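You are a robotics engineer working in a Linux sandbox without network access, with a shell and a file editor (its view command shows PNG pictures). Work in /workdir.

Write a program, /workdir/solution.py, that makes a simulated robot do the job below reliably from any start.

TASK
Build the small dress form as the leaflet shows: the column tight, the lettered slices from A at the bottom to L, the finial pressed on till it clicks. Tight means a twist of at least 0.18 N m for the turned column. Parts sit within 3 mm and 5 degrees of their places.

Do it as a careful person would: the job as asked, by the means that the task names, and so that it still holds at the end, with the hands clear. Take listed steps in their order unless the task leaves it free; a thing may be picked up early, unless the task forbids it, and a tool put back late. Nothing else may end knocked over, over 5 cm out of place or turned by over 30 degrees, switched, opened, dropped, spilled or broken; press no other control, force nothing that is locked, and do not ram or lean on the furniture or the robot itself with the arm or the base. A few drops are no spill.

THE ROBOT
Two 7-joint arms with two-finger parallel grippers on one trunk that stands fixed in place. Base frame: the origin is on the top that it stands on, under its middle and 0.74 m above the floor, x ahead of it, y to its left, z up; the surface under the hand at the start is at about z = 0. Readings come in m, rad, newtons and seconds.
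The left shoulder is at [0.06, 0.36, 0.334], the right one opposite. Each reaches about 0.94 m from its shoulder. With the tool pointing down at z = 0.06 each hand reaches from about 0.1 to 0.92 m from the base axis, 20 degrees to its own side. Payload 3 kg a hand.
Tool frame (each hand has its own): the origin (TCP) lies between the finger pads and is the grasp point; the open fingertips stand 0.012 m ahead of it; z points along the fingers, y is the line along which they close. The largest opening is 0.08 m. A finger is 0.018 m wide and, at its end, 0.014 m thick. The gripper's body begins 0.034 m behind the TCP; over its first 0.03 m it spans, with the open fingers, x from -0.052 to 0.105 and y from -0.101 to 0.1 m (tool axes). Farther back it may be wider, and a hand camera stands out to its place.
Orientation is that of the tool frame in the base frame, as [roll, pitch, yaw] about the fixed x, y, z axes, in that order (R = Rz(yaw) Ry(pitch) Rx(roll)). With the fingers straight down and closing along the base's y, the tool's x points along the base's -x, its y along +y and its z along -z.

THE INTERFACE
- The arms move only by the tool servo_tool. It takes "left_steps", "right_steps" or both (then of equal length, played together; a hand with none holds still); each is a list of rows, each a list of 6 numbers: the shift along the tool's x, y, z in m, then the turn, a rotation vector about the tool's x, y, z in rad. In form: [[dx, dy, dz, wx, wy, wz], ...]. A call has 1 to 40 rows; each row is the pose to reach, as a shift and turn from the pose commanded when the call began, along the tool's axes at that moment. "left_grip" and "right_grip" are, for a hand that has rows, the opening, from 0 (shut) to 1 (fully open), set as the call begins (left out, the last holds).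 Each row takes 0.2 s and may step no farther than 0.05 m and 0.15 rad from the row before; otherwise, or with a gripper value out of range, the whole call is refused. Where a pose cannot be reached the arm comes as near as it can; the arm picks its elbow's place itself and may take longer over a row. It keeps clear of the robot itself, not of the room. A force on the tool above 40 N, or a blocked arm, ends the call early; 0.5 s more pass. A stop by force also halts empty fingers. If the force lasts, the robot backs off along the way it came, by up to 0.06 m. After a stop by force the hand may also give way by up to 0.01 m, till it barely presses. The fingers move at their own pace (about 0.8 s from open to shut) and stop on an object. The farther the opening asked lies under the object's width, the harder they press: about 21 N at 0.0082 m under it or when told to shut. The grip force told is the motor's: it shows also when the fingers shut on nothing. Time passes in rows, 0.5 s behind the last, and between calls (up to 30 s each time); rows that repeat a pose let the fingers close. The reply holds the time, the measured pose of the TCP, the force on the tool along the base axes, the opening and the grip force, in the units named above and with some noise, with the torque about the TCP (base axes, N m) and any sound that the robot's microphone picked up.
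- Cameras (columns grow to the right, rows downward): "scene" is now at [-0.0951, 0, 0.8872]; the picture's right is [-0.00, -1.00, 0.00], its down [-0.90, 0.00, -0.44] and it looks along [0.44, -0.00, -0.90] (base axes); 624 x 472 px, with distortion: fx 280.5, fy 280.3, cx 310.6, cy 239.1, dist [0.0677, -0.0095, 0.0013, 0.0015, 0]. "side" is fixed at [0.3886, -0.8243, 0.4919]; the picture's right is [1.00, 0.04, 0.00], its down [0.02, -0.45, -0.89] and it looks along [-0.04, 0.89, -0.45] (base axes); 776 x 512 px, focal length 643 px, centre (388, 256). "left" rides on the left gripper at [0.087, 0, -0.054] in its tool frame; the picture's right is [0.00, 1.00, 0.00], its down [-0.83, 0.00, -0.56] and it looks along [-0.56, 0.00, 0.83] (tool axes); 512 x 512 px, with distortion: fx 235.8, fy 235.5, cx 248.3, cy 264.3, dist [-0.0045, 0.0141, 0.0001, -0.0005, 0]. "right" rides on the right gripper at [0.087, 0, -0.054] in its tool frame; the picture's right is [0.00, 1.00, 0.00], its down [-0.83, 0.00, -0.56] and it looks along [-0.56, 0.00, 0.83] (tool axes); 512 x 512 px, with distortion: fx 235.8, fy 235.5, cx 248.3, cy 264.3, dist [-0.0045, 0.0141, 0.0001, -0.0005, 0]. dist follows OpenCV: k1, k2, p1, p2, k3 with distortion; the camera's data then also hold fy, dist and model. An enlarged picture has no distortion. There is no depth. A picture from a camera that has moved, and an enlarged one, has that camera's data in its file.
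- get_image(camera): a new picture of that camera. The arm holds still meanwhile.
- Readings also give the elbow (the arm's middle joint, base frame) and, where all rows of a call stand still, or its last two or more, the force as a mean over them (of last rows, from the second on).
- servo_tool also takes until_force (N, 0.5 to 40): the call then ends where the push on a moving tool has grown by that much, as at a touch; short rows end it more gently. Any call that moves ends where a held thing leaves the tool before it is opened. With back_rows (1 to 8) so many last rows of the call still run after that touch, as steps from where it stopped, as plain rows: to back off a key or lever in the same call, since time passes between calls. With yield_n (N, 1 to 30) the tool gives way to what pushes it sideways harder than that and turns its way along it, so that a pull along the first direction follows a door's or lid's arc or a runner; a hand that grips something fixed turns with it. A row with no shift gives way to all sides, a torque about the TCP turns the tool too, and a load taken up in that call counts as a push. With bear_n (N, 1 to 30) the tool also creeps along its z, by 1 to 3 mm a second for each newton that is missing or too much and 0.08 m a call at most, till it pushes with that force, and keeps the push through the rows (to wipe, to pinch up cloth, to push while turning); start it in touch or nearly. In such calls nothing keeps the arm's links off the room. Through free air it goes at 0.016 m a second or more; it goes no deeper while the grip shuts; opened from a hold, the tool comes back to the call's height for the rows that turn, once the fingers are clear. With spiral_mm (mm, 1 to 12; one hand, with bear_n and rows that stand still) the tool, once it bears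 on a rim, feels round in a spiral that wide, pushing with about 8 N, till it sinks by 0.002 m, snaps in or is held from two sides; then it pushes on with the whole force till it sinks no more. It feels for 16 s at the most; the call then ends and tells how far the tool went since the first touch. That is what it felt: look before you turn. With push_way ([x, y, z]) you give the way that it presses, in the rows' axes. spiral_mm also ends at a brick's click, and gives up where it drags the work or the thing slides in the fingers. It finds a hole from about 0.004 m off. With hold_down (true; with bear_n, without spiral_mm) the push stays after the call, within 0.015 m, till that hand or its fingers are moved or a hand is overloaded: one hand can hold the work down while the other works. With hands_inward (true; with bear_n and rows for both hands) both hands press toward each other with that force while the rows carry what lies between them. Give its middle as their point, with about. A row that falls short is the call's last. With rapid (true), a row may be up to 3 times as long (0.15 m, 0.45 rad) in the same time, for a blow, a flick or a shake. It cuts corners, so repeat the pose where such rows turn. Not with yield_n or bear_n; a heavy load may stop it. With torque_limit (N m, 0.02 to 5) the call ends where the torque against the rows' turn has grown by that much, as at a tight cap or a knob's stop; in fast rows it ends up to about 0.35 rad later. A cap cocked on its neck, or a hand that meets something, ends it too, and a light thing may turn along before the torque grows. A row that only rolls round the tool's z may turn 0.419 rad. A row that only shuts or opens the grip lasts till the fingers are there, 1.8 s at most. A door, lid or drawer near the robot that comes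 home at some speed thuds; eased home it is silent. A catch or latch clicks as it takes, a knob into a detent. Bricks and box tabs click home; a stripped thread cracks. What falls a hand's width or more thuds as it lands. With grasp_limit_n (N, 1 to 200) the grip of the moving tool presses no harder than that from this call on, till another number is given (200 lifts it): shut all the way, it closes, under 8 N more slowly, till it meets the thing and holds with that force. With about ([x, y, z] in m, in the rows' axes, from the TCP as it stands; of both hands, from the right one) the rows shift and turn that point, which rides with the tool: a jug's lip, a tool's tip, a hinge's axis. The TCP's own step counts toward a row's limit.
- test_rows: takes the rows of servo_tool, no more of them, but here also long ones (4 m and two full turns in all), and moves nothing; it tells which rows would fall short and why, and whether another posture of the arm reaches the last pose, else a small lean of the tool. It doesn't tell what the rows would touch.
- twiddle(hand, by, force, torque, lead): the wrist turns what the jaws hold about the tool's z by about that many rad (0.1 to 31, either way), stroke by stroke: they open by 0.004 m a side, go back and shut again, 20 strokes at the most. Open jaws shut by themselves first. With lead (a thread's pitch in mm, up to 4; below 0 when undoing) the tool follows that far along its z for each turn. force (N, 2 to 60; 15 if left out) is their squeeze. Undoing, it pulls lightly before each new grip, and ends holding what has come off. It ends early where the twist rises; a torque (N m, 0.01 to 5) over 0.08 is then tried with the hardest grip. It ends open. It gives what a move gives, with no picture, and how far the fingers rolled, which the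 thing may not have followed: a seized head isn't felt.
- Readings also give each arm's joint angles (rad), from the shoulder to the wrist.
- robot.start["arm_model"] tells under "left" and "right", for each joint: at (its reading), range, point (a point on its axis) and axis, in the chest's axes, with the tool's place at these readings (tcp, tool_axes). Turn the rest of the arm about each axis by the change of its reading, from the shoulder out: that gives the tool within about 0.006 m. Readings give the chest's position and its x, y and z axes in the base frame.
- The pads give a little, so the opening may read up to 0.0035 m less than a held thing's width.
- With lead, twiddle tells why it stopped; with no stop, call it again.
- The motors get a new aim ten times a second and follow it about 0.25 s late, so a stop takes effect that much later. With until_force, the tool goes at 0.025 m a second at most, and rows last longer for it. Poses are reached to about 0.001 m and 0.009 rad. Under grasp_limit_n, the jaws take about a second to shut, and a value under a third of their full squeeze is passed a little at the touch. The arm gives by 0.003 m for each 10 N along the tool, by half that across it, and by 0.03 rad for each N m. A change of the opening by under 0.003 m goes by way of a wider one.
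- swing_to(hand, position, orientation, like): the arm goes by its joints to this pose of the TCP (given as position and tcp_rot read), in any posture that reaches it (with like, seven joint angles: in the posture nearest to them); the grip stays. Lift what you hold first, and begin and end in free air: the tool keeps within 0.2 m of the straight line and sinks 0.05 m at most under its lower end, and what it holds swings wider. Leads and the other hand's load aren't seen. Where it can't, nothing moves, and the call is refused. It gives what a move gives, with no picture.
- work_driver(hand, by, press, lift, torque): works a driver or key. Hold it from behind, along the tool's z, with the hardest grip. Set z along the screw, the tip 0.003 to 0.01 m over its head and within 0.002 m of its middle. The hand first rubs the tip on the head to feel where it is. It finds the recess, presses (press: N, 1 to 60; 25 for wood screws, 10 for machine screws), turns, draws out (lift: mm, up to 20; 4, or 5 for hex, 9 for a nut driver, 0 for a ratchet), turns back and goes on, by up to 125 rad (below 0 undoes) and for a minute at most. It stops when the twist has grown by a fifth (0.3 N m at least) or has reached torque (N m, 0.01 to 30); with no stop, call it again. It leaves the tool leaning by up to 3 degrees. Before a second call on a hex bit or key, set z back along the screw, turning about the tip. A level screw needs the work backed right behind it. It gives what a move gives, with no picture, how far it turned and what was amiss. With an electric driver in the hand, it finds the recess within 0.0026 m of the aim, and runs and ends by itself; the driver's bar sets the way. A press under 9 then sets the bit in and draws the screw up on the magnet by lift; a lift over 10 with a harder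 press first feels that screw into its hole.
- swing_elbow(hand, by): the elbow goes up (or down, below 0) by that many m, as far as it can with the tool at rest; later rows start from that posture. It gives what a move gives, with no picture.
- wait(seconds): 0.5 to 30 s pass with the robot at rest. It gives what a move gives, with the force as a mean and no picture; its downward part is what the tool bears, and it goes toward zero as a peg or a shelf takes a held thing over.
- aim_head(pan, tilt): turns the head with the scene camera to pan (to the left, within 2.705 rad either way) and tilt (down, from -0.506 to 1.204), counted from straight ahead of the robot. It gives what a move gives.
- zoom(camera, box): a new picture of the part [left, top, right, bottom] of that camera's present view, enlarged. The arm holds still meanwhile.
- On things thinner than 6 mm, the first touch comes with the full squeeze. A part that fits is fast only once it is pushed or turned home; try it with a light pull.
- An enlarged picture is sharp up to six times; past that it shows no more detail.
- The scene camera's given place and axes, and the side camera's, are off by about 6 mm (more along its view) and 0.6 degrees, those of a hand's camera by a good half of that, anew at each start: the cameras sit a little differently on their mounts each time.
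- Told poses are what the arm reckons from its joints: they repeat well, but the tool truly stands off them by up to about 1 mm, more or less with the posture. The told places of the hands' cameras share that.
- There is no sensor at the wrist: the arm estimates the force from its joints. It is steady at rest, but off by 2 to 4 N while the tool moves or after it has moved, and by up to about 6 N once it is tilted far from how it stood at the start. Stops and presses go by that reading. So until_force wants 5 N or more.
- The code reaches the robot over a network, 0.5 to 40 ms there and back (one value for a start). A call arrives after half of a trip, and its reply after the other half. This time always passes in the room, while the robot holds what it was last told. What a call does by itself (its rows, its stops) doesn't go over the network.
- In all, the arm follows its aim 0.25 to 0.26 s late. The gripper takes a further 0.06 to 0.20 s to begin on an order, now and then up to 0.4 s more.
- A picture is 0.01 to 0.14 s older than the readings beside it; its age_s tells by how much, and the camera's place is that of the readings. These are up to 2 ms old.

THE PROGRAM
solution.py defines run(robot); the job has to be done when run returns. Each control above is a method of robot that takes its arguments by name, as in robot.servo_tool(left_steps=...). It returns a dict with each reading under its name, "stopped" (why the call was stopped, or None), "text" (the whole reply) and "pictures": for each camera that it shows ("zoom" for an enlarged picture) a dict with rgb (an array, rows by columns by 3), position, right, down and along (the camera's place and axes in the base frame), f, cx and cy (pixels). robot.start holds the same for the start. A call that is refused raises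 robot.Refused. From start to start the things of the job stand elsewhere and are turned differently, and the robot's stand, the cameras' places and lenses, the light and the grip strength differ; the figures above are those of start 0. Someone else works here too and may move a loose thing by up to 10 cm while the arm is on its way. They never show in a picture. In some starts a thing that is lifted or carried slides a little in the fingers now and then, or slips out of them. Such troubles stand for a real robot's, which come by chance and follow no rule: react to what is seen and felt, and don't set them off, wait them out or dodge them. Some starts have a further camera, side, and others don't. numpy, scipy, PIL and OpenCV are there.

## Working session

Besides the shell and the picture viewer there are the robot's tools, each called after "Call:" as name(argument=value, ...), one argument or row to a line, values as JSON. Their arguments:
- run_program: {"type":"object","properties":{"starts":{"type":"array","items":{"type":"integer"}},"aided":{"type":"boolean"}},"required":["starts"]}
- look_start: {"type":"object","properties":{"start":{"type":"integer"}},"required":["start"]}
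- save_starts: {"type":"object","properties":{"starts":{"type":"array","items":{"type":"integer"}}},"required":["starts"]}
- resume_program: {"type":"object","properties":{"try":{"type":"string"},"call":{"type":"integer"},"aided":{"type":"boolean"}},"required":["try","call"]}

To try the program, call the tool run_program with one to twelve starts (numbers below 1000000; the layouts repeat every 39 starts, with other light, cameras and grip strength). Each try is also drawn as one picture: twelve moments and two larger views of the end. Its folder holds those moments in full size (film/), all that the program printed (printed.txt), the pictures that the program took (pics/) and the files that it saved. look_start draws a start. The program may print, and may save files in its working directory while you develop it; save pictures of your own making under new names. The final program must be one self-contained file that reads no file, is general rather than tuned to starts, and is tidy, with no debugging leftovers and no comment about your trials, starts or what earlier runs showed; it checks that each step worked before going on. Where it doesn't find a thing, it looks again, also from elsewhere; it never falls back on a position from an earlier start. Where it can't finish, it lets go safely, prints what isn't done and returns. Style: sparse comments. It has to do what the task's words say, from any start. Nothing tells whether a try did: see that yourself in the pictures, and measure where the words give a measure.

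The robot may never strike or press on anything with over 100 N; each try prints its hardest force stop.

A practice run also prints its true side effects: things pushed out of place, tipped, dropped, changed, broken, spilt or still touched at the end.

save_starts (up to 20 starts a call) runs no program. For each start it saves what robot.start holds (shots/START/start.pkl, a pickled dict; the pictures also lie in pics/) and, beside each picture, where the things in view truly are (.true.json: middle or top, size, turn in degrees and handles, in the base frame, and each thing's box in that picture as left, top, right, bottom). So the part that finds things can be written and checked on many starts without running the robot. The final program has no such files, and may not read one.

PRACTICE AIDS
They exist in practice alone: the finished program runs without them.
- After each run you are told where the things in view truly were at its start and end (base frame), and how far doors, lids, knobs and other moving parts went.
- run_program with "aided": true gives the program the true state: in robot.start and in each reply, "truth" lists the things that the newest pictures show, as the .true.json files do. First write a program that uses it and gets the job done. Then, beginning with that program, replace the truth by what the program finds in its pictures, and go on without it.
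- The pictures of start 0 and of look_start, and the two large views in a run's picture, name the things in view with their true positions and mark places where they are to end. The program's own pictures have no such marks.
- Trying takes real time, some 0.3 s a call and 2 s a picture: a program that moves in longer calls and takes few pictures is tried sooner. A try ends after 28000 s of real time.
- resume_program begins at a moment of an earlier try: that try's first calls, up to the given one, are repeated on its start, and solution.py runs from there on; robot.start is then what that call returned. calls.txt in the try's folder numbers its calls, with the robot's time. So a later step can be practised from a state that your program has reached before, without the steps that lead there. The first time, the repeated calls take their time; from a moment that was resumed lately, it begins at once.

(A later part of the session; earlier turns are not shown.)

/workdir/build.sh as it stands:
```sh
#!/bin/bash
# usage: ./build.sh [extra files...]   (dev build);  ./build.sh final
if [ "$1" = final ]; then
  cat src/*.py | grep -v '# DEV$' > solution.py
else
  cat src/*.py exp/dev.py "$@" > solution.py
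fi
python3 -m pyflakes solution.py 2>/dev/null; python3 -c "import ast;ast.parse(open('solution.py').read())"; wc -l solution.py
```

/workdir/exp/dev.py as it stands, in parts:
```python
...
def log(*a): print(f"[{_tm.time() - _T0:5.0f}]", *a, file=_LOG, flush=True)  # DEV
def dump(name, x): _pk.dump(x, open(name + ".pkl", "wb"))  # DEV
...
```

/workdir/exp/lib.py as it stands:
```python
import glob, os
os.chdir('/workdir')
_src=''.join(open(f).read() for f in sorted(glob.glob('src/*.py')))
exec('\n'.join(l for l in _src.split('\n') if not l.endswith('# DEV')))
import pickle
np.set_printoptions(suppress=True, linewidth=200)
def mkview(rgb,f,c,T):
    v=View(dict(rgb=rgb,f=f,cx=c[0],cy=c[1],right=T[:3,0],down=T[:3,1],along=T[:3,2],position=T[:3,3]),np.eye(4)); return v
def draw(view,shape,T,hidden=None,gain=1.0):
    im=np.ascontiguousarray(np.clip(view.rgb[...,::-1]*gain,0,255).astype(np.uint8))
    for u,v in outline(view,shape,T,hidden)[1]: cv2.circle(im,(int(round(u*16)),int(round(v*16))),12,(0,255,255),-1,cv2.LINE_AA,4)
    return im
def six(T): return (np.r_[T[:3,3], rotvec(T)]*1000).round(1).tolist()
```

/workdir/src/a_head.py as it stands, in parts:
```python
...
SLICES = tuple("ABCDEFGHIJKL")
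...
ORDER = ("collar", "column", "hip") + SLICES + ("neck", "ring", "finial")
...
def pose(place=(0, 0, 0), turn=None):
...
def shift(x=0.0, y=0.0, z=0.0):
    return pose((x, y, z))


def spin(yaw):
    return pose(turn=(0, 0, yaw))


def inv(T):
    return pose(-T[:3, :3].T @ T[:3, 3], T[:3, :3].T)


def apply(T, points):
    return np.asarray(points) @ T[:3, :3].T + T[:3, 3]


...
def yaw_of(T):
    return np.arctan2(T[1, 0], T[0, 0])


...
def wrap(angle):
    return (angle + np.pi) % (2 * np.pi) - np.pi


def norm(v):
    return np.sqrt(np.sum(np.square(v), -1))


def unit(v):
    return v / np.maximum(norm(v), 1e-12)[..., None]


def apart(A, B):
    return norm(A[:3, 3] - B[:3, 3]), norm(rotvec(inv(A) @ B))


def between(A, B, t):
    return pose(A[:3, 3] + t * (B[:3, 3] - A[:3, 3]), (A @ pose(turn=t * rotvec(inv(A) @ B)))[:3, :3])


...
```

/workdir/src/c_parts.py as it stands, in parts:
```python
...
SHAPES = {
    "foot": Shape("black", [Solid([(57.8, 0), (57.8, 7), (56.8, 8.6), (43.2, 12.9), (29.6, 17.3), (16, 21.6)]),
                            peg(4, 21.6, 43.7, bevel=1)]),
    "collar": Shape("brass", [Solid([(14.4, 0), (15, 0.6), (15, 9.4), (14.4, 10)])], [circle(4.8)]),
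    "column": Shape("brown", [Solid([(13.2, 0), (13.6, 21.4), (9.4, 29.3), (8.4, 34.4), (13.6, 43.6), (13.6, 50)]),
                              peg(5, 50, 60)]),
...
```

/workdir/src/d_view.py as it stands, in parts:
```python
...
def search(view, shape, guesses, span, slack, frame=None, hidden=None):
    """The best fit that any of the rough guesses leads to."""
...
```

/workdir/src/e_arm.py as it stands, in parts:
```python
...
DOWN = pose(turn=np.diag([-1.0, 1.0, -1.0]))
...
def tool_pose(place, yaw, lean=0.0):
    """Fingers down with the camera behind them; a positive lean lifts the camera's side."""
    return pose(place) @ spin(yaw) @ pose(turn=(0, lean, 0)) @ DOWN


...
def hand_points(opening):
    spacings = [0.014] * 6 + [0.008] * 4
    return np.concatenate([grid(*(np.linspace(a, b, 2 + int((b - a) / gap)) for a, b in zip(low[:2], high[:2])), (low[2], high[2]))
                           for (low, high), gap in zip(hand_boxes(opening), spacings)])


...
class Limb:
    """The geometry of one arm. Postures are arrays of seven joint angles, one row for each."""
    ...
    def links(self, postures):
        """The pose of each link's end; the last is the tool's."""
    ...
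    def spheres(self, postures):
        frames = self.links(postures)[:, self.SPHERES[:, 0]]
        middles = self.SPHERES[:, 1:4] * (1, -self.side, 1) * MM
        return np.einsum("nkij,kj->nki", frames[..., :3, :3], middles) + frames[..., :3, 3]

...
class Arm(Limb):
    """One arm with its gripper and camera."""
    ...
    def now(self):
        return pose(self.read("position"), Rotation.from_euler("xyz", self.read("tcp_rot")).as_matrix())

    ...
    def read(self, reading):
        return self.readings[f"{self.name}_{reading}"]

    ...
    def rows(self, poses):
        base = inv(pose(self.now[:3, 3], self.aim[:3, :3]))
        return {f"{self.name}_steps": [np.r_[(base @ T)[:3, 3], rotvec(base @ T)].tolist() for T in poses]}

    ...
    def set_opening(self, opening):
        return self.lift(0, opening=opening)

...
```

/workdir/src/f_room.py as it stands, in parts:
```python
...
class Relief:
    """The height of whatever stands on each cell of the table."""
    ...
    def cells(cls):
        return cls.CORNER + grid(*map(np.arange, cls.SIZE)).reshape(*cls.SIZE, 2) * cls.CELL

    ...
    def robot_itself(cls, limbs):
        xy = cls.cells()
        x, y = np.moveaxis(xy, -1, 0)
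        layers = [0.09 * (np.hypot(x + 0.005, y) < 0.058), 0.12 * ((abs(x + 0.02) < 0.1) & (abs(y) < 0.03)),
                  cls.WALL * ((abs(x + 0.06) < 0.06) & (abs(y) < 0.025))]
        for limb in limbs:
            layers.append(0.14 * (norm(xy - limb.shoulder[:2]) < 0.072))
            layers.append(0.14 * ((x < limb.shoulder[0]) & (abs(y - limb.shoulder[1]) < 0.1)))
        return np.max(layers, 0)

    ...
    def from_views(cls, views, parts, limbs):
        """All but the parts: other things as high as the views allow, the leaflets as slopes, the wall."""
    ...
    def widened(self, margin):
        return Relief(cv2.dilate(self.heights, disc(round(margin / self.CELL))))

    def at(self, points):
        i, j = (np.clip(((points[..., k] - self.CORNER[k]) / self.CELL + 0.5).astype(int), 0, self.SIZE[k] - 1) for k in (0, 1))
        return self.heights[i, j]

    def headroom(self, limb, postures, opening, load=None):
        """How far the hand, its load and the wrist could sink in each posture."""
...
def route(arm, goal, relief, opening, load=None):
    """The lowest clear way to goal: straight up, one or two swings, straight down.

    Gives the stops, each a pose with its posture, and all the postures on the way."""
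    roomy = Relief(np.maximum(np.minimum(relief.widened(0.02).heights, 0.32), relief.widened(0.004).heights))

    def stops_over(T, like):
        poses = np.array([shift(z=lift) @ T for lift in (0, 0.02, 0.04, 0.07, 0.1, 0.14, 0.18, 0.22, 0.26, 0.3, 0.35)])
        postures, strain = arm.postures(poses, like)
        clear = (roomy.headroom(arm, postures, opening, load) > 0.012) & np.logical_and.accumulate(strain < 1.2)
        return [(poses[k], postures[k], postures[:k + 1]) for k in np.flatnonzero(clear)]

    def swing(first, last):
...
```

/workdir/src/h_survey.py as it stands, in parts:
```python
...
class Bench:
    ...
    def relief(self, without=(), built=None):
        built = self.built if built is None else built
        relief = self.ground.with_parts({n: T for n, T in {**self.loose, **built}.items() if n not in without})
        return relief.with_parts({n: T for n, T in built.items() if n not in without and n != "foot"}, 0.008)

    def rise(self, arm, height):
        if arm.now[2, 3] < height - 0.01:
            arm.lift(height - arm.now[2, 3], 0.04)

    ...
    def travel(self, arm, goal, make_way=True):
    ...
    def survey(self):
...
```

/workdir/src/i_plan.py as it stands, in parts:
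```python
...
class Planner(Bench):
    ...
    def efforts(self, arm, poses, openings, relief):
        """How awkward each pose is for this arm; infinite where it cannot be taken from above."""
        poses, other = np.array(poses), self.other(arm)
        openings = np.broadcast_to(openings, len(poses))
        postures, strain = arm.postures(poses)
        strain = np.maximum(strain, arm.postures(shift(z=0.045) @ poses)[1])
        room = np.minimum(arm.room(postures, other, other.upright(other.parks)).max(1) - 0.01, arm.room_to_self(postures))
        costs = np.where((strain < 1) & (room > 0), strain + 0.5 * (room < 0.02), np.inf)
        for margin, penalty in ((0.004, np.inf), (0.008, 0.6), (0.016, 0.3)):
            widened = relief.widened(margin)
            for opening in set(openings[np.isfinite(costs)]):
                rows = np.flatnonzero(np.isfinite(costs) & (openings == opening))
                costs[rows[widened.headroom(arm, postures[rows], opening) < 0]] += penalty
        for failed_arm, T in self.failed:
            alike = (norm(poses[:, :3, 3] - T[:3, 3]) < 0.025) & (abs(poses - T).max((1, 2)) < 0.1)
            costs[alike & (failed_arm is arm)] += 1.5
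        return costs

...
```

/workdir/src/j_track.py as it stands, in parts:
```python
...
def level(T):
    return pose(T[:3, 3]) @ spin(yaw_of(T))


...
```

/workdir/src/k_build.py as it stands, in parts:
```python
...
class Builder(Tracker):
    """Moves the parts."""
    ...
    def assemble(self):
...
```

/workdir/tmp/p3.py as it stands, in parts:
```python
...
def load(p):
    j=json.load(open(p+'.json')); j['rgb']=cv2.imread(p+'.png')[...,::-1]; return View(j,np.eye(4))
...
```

View /workdir/tmp/a.png

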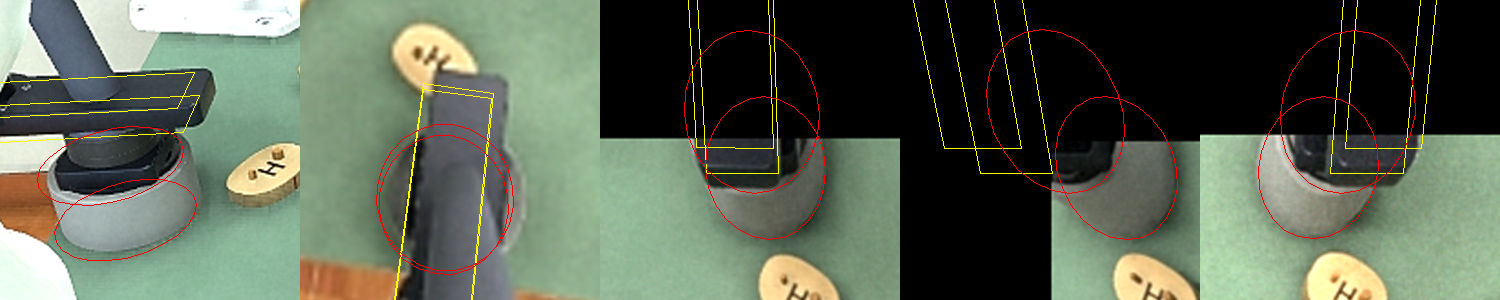

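```bash
cd /workdir && python3 - <<'EOF'
import pickle
print({tuple(pickle.load(open(f'shots/{k}/start.pkl','rb'))['head pan, tilt']) for k in range(39)})
s=open('src/f_room.py').read()
s=s.replace("""        layers = [0.09 * (np.hypot(x + 0.005, y) < 0.058), 0.12 * ((abs(x + 0.02) < 0.1) & (abs(y) < 0.03)),
                  cls.WALL * ((abs(x + 0.06) < 0.06) & (abs(y) < 0.025))]
        for limb in limbs:
            layers.append(0.14 * (norm(xy - limb.shoulder[:2]) < 0.072))
""","""        layers = [0.08 * (np.hypot(x, y) < 0.053), 0.112 * ((abs(x + 0.03) < 0.1) & (abs(y) < 0.029)),
                  cls.WALL * ((abs(x + 0.05) < 0.07) & (abs(y) < 0.025))]
        for limb in limbs:
            layers.append(0.14 * (norm(xy - limb.shoulder[:2]) < 0.095))
""")
s=s.replace('''    """The lowest clear way to goal: straight up, one or two swings, straight down.
''','''    """The lowest clear way to goal: straight up or back, one or two swings, straight in.
''')
s=s.replace('''        poses = np.array([shift(z=lift) @ T for lift in (0, 0.02, 0.04, 0.07, 0.1, 0.14, 0.18, 0.22, 0.26, 0.3, 0.35)])
        postures, strain = arm.postures(poses, like)
        clear = (roomy.headroom(arm, postures, opening, load) > 0.012) & np.logical_and.accumulate(strain < 1.2)
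        return [(poses[k], postures[k], postures[:k + 1]) for k in np.flatnonzero(clear)]
''','''        stops = {}
        for slant in (0, 0.4, 1):
            way = np.r_[slant * unit(T[:2, 3] - arm.shoulder[:2]) * np.sign(0.5 - norm(T[:2, 3] - arm.shoulder[:2])), 1]
            poses = np.array([pose(lift * way) @ T for lift in (0, 0.02, 0.04, 0.07, 0.1, 0.14, 0.18, 0.22, 0.26, 0.3, 0.35)])
            postures, strain = arm.postures(poses, like)
            open_way = np.logical_and.accumulate((strain < 1.2) & (slant * relief.headroom(arm, postures, opening, load) >= 0))
            for k in np.flatnonzero(open_way & (roomy.headroom(arm, postures, opening, load) > 0.012)):
                stops.setdefault(k, (poses[k], postures[k], postures[:k + 1]))
        return stops.values()
''')
open('src/f_room.py','w').write(s)
s=open('src/i_plan.py').read()
s=s.replace('''            alike = (norm(poses[:, :3, 3] - T[:3, 3]) < 0.025) & (abs(poses - T).max((1, 2)) < 0.1)
            costs[alike & (failed_arm is arm)] += 1.5
''','''            likeness = np.maximum(1 - abs(poses - T).max((1, 2)), 0) * (norm(poses[:, :3, 3] - T[:3, 3]) < 0.03)
            costs += 2 * likeness * (failed_arm is arm)
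''')
open('src/i_plan.py','w').write(s)
EOF
python3 -c "
import json;t=json.load(open('/workdir/shots/4/pics/000_scene.true.json'));print(str(t)[:600])"
cat > exp/mock.py <<'EOF'
exec(open('/workdir/exp/lib.py').read())
import sys, json, time, re
from multiprocessing import Pool
class R:
    start=pickle.load(open('shots/0/start.pkl','rb'))
    class Refused(Exception): pass
def setq(arm,q):
    T=arm.links(q[None])[0,6]
    arm.readings[arm.name+'_position']=T[:3,3]; arm.readings[arm.name+'_tcp_rot']=Rotation.from_matrix(T[:3,:3]).as_euler('xyz'); arm.readings[arm.name+'_joint angles']=q; arm.aim=T
def follow(self,poses,opening=None,**o):
    if opening is not None: self.readings[self.name+'_finger_gap']=opening or B.width
    if 'torque_limit' in o: poses=poses[:1]
    for T in poses[::max(1,len(poses)//6)]+poses[-1:]:
        q,s=self.postures([T],self.posture)
        if s[0]>1.25: break
        setq(self,q[0])
    return dict(stopped=None,text='heard: snap')
Arm.follow=follow
def swing(self,goal,q): B.swung+=abs(q-self.posture).max()/0.7; setq(self,q)
Arm.swing=swing
class B(Builder):
    width=0; swung=0
    def measure(self,arm,name,guesses,*a,**k): return (self.built[name] if name in self.built else guesses[0]),0.8
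    def pick(self,name,arm,grip): B.width=grip.width; super().pick(name,arm,grip)
    def look_around(self,*a): pass
    def carry_out(self,name,p):
        if p.cost>1.5 or not p.final: self.notes.append(f"{name} {p.arm.name[0]}{p.cost:.1f}"+("" if p.final else "*"))
        super().carry_out(name,p)
    def step(self,name):
        try: super().step(name)
        except Trouble as t: self.notes.append(f"[{name}: {t}]"); raise
def layout(k,seed=0):
    b=B(R); b.notes=[]; rng=np.random.default_rng(k+100*seed)
    for a in b.arms: a.calibrated=True; setq(a,a.postures(a.parks[:1])[0][0])
    real=[f for f in sorted(glob.glob('runs/*/survey.pkl')) if int(re.search(r'start(\d+)',f)[1])%39==k and int(f[5:8])>=11]
    if real:
        s=pickle.load(open(real[-1],'rb')); b.loose=dict(s['loose'])
        b.ground=Relief.from_views([mkview(*v) for v in s['views']],b.loose,b.arms)
    else:
        things=max((json.load(open(f)) for f in glob.glob(f'shots/{k}/pics/*.true.json')),key=lambda t:len(str(t)))
        things=things if isinstance(things,list) else things['things']
        for t in things:
            n={'form foot':'foot','column collar':'collar','hip plate':'hip','form neck':'neck'}.get(t['name'])
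            if n is None: n=[x for x in SLICES if x not in b.loose][0]
            b.loose[n]=shift(*t['centre'][:2])@spin(np.radians(t['yaw']))
        x=Relief.cells()[...,0]; last=max(apply(T,SHAPES[n].points)[:,0].max() for n,T in b.loose.items())+0.015
        b.ground=Relief(np.maximum(Relief.robot_itself(b.arms),np.where(x>last+0.14,2,np.clip((x-last)*1.75,0,0.275))))
    def free(n,p): return b.relief([n]).widened(SHAPES[n].radius+0.004).at(p)==0 and p[0]>0.09
    for n in SHAPES:
        while n not in b.loose:
            p=np.r_[rng.uniform(0.1,0.55),b.loose['foot'][1,3]+rng.uniform(-.45,.45),0]
            if free(n,p): b.loose[n]=pose(p)@spin(rng.uniform(0,7))
    if seed:
        for n in ORDER:
            for _ in range(9):
                p=b.loose[n][:3,3]+np.r_[rng.uniform(-.08,.08,2),0]
                if free(n,p): b.loose[n]=pose(p)@spin(rng.uniform(0,7)); break
    b.built={'foot':level(b.loose.pop('foot'))}
    return b,bool(real)
def one(a):
    k,seed=a; t=time.time(); B.swung=0
    try: b,real=layout(k,seed)
    except KeyError as e: return f'{k} no {e}'
    try: b.assemble(); res='ok'
    except Trouble as e:
        n=[n for n in ORDER if n not in b.built]
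        res='FAIL '+(f"{n[0]} {b.loose[n[0]][:2,3].round(3)} {np.degrees(yaw_of(b.loose[n[0]])):.0f} foot {b.built['foot'][:2,3].round(3)}" if n and n[0] in b.loose else str(e))
    return f"{k}{'r'*real} {res} sw{B.swung:.0f} "+' '.join(f"{n}{f'x{c}'*(c>1)}" for n,c in Counter(b.notes).items())[:230]
if __name__=='__main__':
    seed=int(sys.argv[1]); ks=[int(a) for a in sys.argv[2:]] or range(39)
    with Pool(os.cpu_count()) as p:
        for r in p.imap(one,[(k,seed) for k in ks]):
            if '[' in r or 'ok' not in r or os.environ.get('V'): print(r,flush=True)
EOF
nproc; export OMP_NUM_THREADS=1 OPENBLAS_NUM_THREADS=1; time python3 exp/mock.py 0
```

```text
{(0.18, 1.175), (-0.019, 1.15), (0.134, 1.086), (-0.024, 1.152), (0.168, 1.093), (0.106, 1.129), (0.003, 1.121), (0.136, 1.141), (-0.187, 1.147), (0.0, 1.11), (0.206, 1.154), (0.03, 1.11), (-0.171, 1.126), (-0.358, 1.047), (-0.007, 1.117), (-0.063, 1.164), (-0.089, 1.127), (-0.106, 1.115), (0.539, 1.077), (-0.229, 1.175), (0.164, 1.134), (0.321, 1.14), (0.325, 1.016), (0.194, 1.189), (-0.244, 1.115), (0.068, 1.105), (0.021, 1.133), (0.599, 0.991), (0.66, 1.087), (-0.124, 1.131), (-0.093, 1.115), (-0.049, 1.15), (-0.052, 1.187), (-0.031, 1.129), (-0.122, 1.108), (-0.227, 1.103), (-0.122, 1.143), (0.031, 1.159), (0.115, 1.14)}
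{'time_s': 0.0, 'things': [{'name': 'form foot', 'centre': [0.362, 0.105, 0.022], 'size': [0.116, 0.116, 0.044], 'yaw': -80.0, 'tilt': 0, 'foot_top_z': [0.0, 0.044], 'box': [290, 226, 319, 251]}, {'name': 'column collar', 'centre': [0.499, 0.295, 0.005], 'size': [0.03, 0.03, 0.01], 'yaw': -90.0, 'tilt': 0, 'foot_top_z': [0.0, 0.01], 'box': [263, 203, 270, 209]}, {'name': 'hip plate', 'centre': [0.495, 0.097, 0.011], 'size': [0.082, 0.051, 0.021], 'yaw': -102.0, 'tilt': 0, 'foot_top_z': [0.0, 0.021], 'box': [302, 205, 321, 218]}, {'name': 'form slice', 'centre': [0.313, 0.252, 0.01], 'size': [0
2
3r FAIL C [0.197 0.39 ] 158 foot [0.46  0.081] sw22 [C: no hand can get at C]x9
4r FAIL neck [0.184 0.409] -0 foot [0.362 0.103] sw105 D r0.1* hip l3.6* G l1.8 H l6.8* [K: the right hand has no clear way] [neck: no hand can get at neck]x9
6r ok sw105 column l2.1* hip l3.4* G l1.1* H r1.7 K l2.0* [K: the left hand was stopped on its way] K l4.0*
8 ok sw152 A r0.5* D l0.4* column r1.1* hip l3.5* C r5.4* L l1.6 [finial: the right hand was stopped on its way]x2
10 FAIL C [0.139 0.255] -175 foot [0.327 0.087] sw41 hip r0.1* [B: the right hand was stopped on its way] B l1.6 [C: no hand can get at C]x9
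13 FAIL B [ 0.186 -0.288] 163 foot [ 0.372 -0.056] sw38 L r0.2* [collar: the left hand was stopped on its way] [B: no hand can get at B]x9
15 FAIL neck [0.163 0.276] 126 foot [0.391 0.04 ] sw112 A l0.1* G r1.3* hip r4.1* B l1.5 [neck: no hand can get at neck]x9
16 FAIL ring [0.11  0.237] -17 foot [ 0.348 -0.1  ] sw102 A r0.1* column l1.1* [C: the left hand was stopped on its way] [ring: no hand can get at ring]x9
17 ok sw129 A l3.1* [C: the right hand has no clear way]x5 C r2.1 C r4.1 C r6.1 C r8.1 C r7.2* F l2.8
21 FAIL K [0.175 0.479] 59 foot [0.366 0.348] sw107 hip l3.1* F r2.0 G l1.7 K l4.1 [K: the left hand has no clear way]x6 K l6.1 K l8.1 K l10.1 K l9.6* [K: the left hand was stopped on its way]x3 K l12.6 K l12.0* K l15.1 K l14.5*
24r ok sw114 C l5.0* D l1.7 [H: the right hand has no clear way]
25 FAIL collar [0.108 0.003] -60 foot [ 0.32 -0.02] sw3 A r3.1* [collar: no hand can get at collar]x8
27 ok sw140 L l3.3* D r0.5* hip l4.1* B r1.8 C r1.6 [C: the right hand has no clear way] C l2.4 E l4.0* F r3.1
28 FAIL H [ 0.188 -0.368] -94 foot [ 0.402 -0.132] sw62 D r0.1* [H: no hand can get at H]x9
29 ok sw122 [column: the right hand was stopped on its way] C r3.1*
30 FAIL B [ 0.052 -0.214] 56 foot [ 0.362 -0.086] sw37 L r1.1* [collar: the right hand was stopped on its way] hip l3.8* [B: no hand can get at B]x9
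31 FAIL collar [ 0.174 -0.391] -44 foot [ 0.38  -0.172] sw0 [collar: no hand can get at collar]x9
33 FAIL H [ 0.178 -0.303] 165 foot [ 0.415 -0.109] sw68 G r0.6* B r7.9* [H: no hand can get at H]x9
37 ok sw124 A l0.4* [B: the left hand was stopped on its way] G l1.9 H r7.2* K l4.6*
real	3m0.386s
user	5m48.747s
sys	0m2.634s
```

```bash
cd /workdir && cat > exp/probe.py <<'EOF'
def run(robot):
    b = Builder(robot)
    b.ground = Relief(Relief.robot_itself(b.arms))
    robot.aim_head(pan=0, tilt=1.1)
    for arm in b.arms:
        b.rise(arm, 0.38)
    b.travel(b.arms[0], b.arms[0].parks[1])
    rng = np.random.default_rng(1)
    out = []
    arm = b.arms[1]
    arm.set_opening(0.044)
    b.travel(arm, tool_pose((0.33, 0.2, 0.2), 0.9))
    while len(out) < 900:
        if len(out) == 600:
            b.travel(arm, tool_pose((0.42, -0.3, 0.2), 0.0))
        kind = int(len(out) >= 600)
        centre = np.array(((0.06, 0.36, 0), (0.06, -0.36, 0))[kind])
        a = rng.uniform(*((-1.7, 0.7), (-1.0, 1.7))[kind])
        lean = rng.choice([0, -0.2, 0.4, -0.4, -0.5, 0.6, 0.8, 0.8, 1.0])
        yaw = a + (np.pi if lean <= 0 else 0) + rng.uniform(-0.7, 0.7)
        z = rng.choice([0.015, 0.015, 0.03, 0.06, 0.1])
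        T0, T1 = (tool_pose(centre + (r * np.cos(a), r * np.sin(a), z), yaw, lean) for r in ((0.2, 0.27)[kind], 0.07))
        q, strain = arm.postures([T0, between(T0, T1, 0.5)])
        if strain.max() > 1.2:
            continue
        reply = robot.test_rows(**arm.rows([pose(arm.now[:3, 3], T0[:3, :3]), T0, T1]))
        out.append((kind, T0, T1, reply["text"]))
    dump("probe", (out, b.arms[0].posture, [(a.shoulder, a.ranges) for a in b.arms]))
EOF
./build.sh exp/probe.py
```

```text
1763 solution.py
```

Call:
run_program(
  starts=[4],
  aided=true,
)

```text
start 4: the program ran to its end; ended at 32 s after 907 calls; force stops 0; side effects: none; picture: runs/015_start4/film.png
truly, at the start (base frame, m): form foot middle [0.362, 0.105, 0.022], turned -80.0 degrees; column collar middle [0.499, 0.295, 0.005], turned -90.0 degrees; hip plate middle [0.495, 0.097, 0.011], turned -102.0 degrees; form slice middle [0.313, 0.252, 0.01], turned -106.0 degrees; form slice middle [0.191, -0.227, 0.01], turned -8.0 degrees; form slice middle [0.287, 0.387, 0.01], turned 166.0 degrees; form slice middle [0.377, -0.025, 0.01], turned -180.0 degrees; form slice middle [0.499, 0.4, 0.01], turned -105.0 degrees; form slice middle [0.534, -0.174, 0.01], turned 86.0 degrees; form slice middle [0.49, 0.198, 0.01], turned -72.0 degrees; form slice middle [0.098, 0.028, 0.01], turned 60.0 degrees; form slice middle [0.399, 0.396, 0.01], turned 28.0 degrees; form slice middle [0.334, -0.117, 0.01], turned -68.0 degrees; form slice middle [0.136, 0.166, 0.01], turned 144.0 degrees; form slice middle [0.436, -0.099, 0.011], turned 159.0 degrees; form neck middle [0.183, 0.41, 0.019], turned -77.0 degrees
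truly, at the end (base frame, m): form foot middle [0.362, 0.105, 0.022], turned -80.0 degrees; column collar middle [0.499, 0.295, 0.005], turned -90.0 degrees; hip plate middle [0.495, 0.097, 0.011], turned -102.0 degrees; form slice middle [0.313, 0.252, 0.01], turned -106.0 degrees; form slice middle [0.191, -0.227, 0.01], turned -8.0 degrees; form slice middle [0.287, 0.387, 0.01], turned 166.0 degrees; form slice middle [0.377, -0.025, 0.01], turned -180.0 degrees; form slice middle [0.499, 0.4, 0.01], turned -105.0 degrees; form slice middle [0.534, -0.174, 0.01], turned 86.0 degrees; form slice middle [0.49, 0.198, 0.01], turned -72.0 degrees; form slice middle [0.098, 0.028, 0.01], turned 60.0 degrees; form slice middle [0.399, 0.396, 0.01], turned 28.0 degrees; form slice middle [0.334, -0.117, 0.01], turned -68.0 degrees; form slice middle [0.136, 0.166, 0.01], turned 144.0 degrees; form slice middle [0.436, -0.099, 0.011], turned 159.0 degrees; form neck middle [0.183, 0.41, 0.019], turned -77.0 degrees
```

```bash
cd /workdir && cat > tmp/p4.py <<'EOF'
exec(open('/workdir/exp/lib.py').read())
import re
out,ql,lim=pickle.load(open('runs/015_start4/probe.pkl','rb'))
L,R=[Limb(*l) for l in lim]
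D=[]; c=Counter()
for k,T0,T1,t in out:
    m=re.search(r'\(row (\d): ([^;]*); short by ([\d.]+) m and ([\d.]+)',t)
    c[k,m and m[1],m and re.sub(r'\d','#',m[2])[:36]]+=1
    if m and m[1]=='3' and 'body' in m[2]:
        d=apart(T0,T1)[0]; D.append((k,between(T0,T1,1-float(m[3])/d)))
for x in sorted(c.items(),key=str):
    if x[1]>8: print(x)
pickle.dump(D,open('tmp/D.pkl','wb'))
for k in (0,1):
    rows=[]
    for kk,T in D:
        if kk==k:
            t=T@DOWN; p=T[:3,3]-(0.06,0.36-0.72*k,0); a=np.arctan2(p[1],p[0]); lean=round(-np.arcsin(t[2,0]),1)
            rows.append((lean,round(p[2],3),norm(p[:2]),a,wrap(yaw_of(t)-a-np.pi*(lean<=0))))
    rows=np.array(rows)
    for lean in np.unique(rows[:,0]):
        print(k,lean,' | '.join(f"z{z}: "+(lambda r: f"{r.min():.0f} {np.median(r):.0f}" if len(r) else '-')(rows[(rows[:,0]==lean)&(rows[:,1]==z)&(abs(rows[:,4])<0.35),2]*1000) for z in np.unique(rows[:,1])))
EOF
python3 tmp/p4.py
```

```text
((0, '2', "the arm would meet the robot's body"), 27)
((0, '3', "the arm would meet the robot's body"), 406)
((0, '3', 'the arm would meet the other arm'), 156)
((1, '2', "the arm would meet the robot's body"), 43)
((1, '3', "the arm would meet the robot's body"), 163)
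((1, '3', 'joint # at its end (# is at the shou'), 52)
((1, '3', 'joint #, # at its end (# is at the s'), 31)
0 -0.5 z0.015: 130 131 | z0.03: 128 130 | z0.06: 130 131 | z0.1: 117 124
0 -0.4 z0.015: 132 136 | z0.03: 135 136 | z0.06: 136 138 | z0.1: 117 121
0 -0.2 z0.015: 146 149 | z0.03: 146 148 | z0.06: 149 150 | z0.1: 131 132
0 -0.0 z0.015: 154 158 | z0.03: 155 155 | z0.06: - | z0.1: 158 158
0 0.4 z0.015: 177 178 | z0.03: 178 179 | z0.06: 174 174 | z0.1: -
0 0.6 z0.015: 154 158 | z0.03: 157 157 | z0.06: - | z0.1: 131 131
0 0.8 z0.015: 134 136 | z0.03: 136 138 | z0.06: 126 126 | z0.1: -
0 1.0 z0.015: 115 116 | z0.03: 115 119 | z0.06: 123 124 | z0.1: 119 120
1 -0.5 z0.015: - | z0.03: - | z0.06: 220 220 | z0.1: 175 176
1 -0.2 z0.015: - | z0.03: - | z0.06: - | z0.1: -
1 0.4 z0.015: 170 178 | z0.03: 173 177 | z0.06: - | z0.1: -
1 0.6 z0.015: 153 155 | z0.03: 155 156 | z0.06: - | z0.1: 140 140
1 0.8 z0.015: 129 136 | z0.03: 131 134 | z0.06: 124 124 | z0.1: -
1 1.0 z0.015: 115 115 | z0.03: 110 111 | z0.06: 111 117 | z0.1: 112 121
```

```bash
cd /workdir && cat > tmp/p5.py <<'EOF'
exec(open('/workdir/exp/lib.py').read())
D=pickle.load(open('tmp/D.pkl','rb'))
rows=[]
for k,T in D:
    if k: continue
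    p=apply(T,hand_points(0.044))-(0.06,0.36,0); p=p[p[:,2]<0.19]
    q=p[norm(p[:,:2]).argmin()]; l=apply(inv(T),q+(0.06,.36,0))
    rows.append((np.arctan2(q[1],q[0]),q[2],norm(q[:2]),l[0],l[2]))
rows=np.array(rows)
for part,m in (('bump',rows[:,3]<-0.04),('cam',rows[:,3]>0.07),('finger',rows[:,4]>-0.033),('palm',(abs(rows[:,3])<0.04)&(rows[:,4]<-0.033))):
  print(part)
  for z0,z1 in ((0,.05),(.05,.09),(.09,.13),(.13,.16),(.16,.19)):
    print('  z',z0,' '.join((lambda r: f"{np.median(r):4.0f}" if len(r) else '   -')(rows[m&(rows[:,1]>z0)&(rows[:,1]<=z1)&(abs(rows[:,0]-a)<0.15),2]*1000) for a in np.arange(-1.8,0.8,0.3)))
import json
for k in range(39):
    t=max((json.load(open(f)) for f in glob.glob(f'shots/{k}/pics/*.true.json')),key=lambda t:len(str(t)))['things']
    for x in t:
        p=np.array(x['centre'][:2]); d=abs(p)-(0.06,0.36); r=norm(d)
        if r<0.145: print(k,x['name'][5:],round(r*1000),'az',round(np.arctan2(d[1],d[0]),1),end='; ')
EOF
python3 tmp/p5.py
```

```text
bump
  z 0    -    -    -    -    -    -    -    -    -
  z 0.05   99  101  102  102  102  100  100    -    -
  z 0.09  101  101  101  102  102  102  100  101    -
  z 0.13   84   85   88   84   95   88   93    -    -
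  z 0.16    -   96   97   92   96   94    -    -    -
cam
  z 0    -    -    -    -    -    -    -    -    -
  z 0.05    -    -    -    -    -    -    -    -    -
  z 0.09   96   96   97   98   97   95   93   96   95
  z 0.13    -   96   99   98   98   97   95   92    -
  z 0.16    -   94   92   81   86   84   86   87    -
finger
  z 0    -    -    -   89  102   89    -    -    -
  z 0.05    -    -    -    -  105  104  103    -    -
  z 0.09    -    -    -  106  105  104    -    -    -
  z 0.13    -    -    -    -    -    -    -    -    -
  z 0.16    -    -    -    -    -    -    -    -    -
palm
  z 0    -    -    -    -    -    -    -    -    -
  z 0.05   98    -   99   98    -  101   98    -    -
  z 0.09    -    -    -    -    -    -   99    -    -
  z 0.13    -    -    -  103  103  102    -    -   95
  z 0.16    -    -    -    -    -    -    -    -    -
3 slice 140 az 0.2; 4 neck 133 az 0.4; 10 slice 131 az -0.9; 11 slice 132 az -1.2; 14 neck 142 az -1.4; 15 neck 133 az -0.7; 20 slice 143 az -0.3; 25 neck 115 az 0.3; 28 slice 128 az 0.1; 31 n collar 118 az 0.3; 33 slice 131 az -0.4; 36 slice 140 az -0.6; 37 slice 144 az -0.6; 
```

```bash
cd /workdir && cat > tmp/p6.py <<'EOF'
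exec(open('/workdir/exp/lib.py').read())
import re
out,ql,lim=pickle.load(open('runs/015_start4/probe.pkl','rb'))
L,R=[Limb(*l) for l in lim]
rows=[]
for k,T0,T1,t in out:
    m=re.search(r'\(row (\d): ([^;]*); short by ([\d.]+) m and ([\d.]+)',t)
    if m and m[1]=='3' and k==0:
        T=between(T0,T1,1-float(m[3])/apart(T0,T1)[0]); q=R.postures([T])[0]
        d=norm(R.spheres(q)[0][:,None]-L.spheres(ql[None])[0])-R.RADII[:,None]-R.RADII
        i,j=np.unravel_index(d.argmin(),d.shape)
        p=apply(T,hand_points(0.044))-(0.06,0.36,0); up=p[p[:,2]>0.15]
        rows.append(('other' in m[2],d.min(),i,j,norm(up[:,:2]).min() if len(up) else 1,d[:16].min()))
rows=np.array(rows)
for o in (1,0):
    r=rows[rows[:,0]==o]; print(o,'room',np.percentile(r[:,1],[0,10,50,90,100]).round(3),'hand r above .15',np.percentile(r[:,4],[0,10,50,90,100]).round(3),'wrist room',np.percentile(r[:,5],[0,10,50,90]).round(3),Counter(map(tuple,r[:,2:4].astype(int).tolist())).most_common(5))
r=rows[(rows[:,0]==1)&(rows[:,4]>0.1)]; print(r.round(3)[:12])
EOF
python3 tmp/p6.py
```

```text
1 room [-0.047 -0.028  0.     0.021  0.042] hand r above .15 [0.058 0.078 0.122 1.    1.   ] wrist room [-0.047 -0.028  0.001  0.035] [((12, 2), 84), ((13, 2), 39), ((19, 0), 21), ((14, 2), 7), ((10, 2), 4)]
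0 room [-0.057 -0.01   0.041  0.072  0.093] hand r above .15 [0.069 0.095 0.135 1.    1.   ] wrist room [-0.057 -0.01   0.051  0.098] [((12, 2), 118), ((19, 0), 113), ((13, 2), 87), ((17, 0), 22), ((15, 0), 16)]
[[ 1.    -0.047 12.     2.     0.108 -0.047]
 [ 1.     0.014 13.     2.     0.125  0.014]
 [ 1.    -0.018 10.     2.     0.154 -0.018]
 [ 1.    -0.003 12.     2.     0.156 -0.003]
 [ 1.    -0.033 12.     2.     0.102 -0.033]
 [ 1.     0.002 12.     2.     1.     0.002]
 [ 1.     0.026 12.     2.     0.145  0.026]
 [ 1.     0.002 13.     2.     0.152  0.002]
 [ 1.     0.013 13.     2.     0.121  0.013]
 [ 1.    -0.002 12.     2.     0.176 -0.002]
 [ 1.     0.017 12.     2.     1.     0.017]
 [ 1.     0.04  19.     0.     0.105  0.052]]
```

```bash
cd /workdir && cat > exp/drift.py <<'EOF'
exec(open('/workdir/exp/lib.py').read())
import re,sys
for r in sys.argv[1:]:
    seen={};arm=None;prev=None;out=[]
    L=open(f'runs/{r}/log.txt').read().split('\n')
    ms=[(i,m[1],np.array(eval(m[2])),float(m[3])) for i,l in enumerate(L) if (m:=re.search(r'measure \d+ (\w+) [\d.]+ (\[.*?\]) yaw (\S+)',l))]
    tot=np.zeros(2)
    for i,l in enumerate(L):
        m=re.search(r'LEFT (\w+) (\S+)',l)
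        if m and float(m[2])<2.5 and m[1] not in('collar','column'):
            before=[x for x in ms if x[0]<i][-2]; after=[x for x in ms if x[0]>i][0]
            d=(after[2]-before[2])[:2]; tot+=d
            out.append(f"{m[1]} {d[0]:.1f},{d[1]:.1f},{wrap(np.radians(after[3]-before[3]))*57.3*(m[1] in SLICES):.1f}")
    print(r,'; '.join(out),'sum',tot.round(1))
EOF
python3 exp/drift.py 012_start0 012_start1 012_start4; grep -h 'heard' runs/012_start0/log.txt | head -2; python3 -c "
import pickle;s=pickle.load(open('/workdir/shots/0/start.pkl','rb'));print(list(s))"
```

```text
012_start0 hip 0.4,0.5,0.0; A -0.4,0.2,0.1; B 0.2,-0.2,-0.3; C 0.3,0.6,-0.2; D -0.6,-0.6,0.0; E 0.5,0.2,0.0; F 0.1,0.1,0.0; G 0.5,-0.6,0.3; H 0.3,0.5,0.2; I -0.1,0.4,0.1; J 0.2,0.0,-0.2; K 0.7,-0.1,-0.1; L 0.4,0.4,-0.1; neck 0.1,-0.6,0.0; ring 0.3,-0.3,-0.0; finial 0.8,0.1,0.0 sum [3.7 0.6]
012_start1 hip 0.4,0.1,-0.0; A 0.0,-0.2,0.1; B -0.9,-0.3,-0.1; C 0.0,0.2,0.0; D 0.5,-0.2,-0.1; E 0.6,-0.3,0.4; F -0.2,-0.5,0.2; G -0.1,0.7,-0.1; H -0.5,0.0,0.3; I 0.1,0.0,-0.1; J 0.2,0.2,0.0; K 52.3,20.7,0.7; L 0.2,0.1,0.1; neck -0.2,-0.5,0.0; ring 0.6,0.9,0.0; finial -1.6,-0.3,0.0 sum [51.4 20.6]
012_start4 hip 0.0,0.0,-0.0; A 0.6,0.4,0.1; B 0.3,0.0,0.0; C -0.2,-0.3,-0.1; D -1.1,0.3,-0.3; E 0.7,-0.8,0.4; F -0.2,0.4,0.0; G -0.2,-0.8,0.0 sum [-0.1 -0.8]
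[  999]   536.9 l servo [393.7, 33.9, 314.5] yaw -0.79 gap 0.0 F [0.9, 1.6, 0.7] M [-0.27, 0.06, 0.1] heard: snap stopped in row 13 (left hand): the force on the tool changed by as much as was asked; the commanded pose now lies on the row's line, as far along as the tool got
['stopped', 'text', 'time', 'left_position', 'left_tcp_rot', 'left_contact_force', 'left_torque', 'left_finger_gap', 'left_grasp_force', 'left_joint angles', 'left_elbow', 'right_position', 'right_tcp_rot', 'right_contact_force', 'right_torque', 'right_finger_gap', 'right_grasp_force', 'right_joint angles', 'right_elbow', 'chest position', 'chest axes', 'head pan, tilt', 'pictures', 'arm_model']
```

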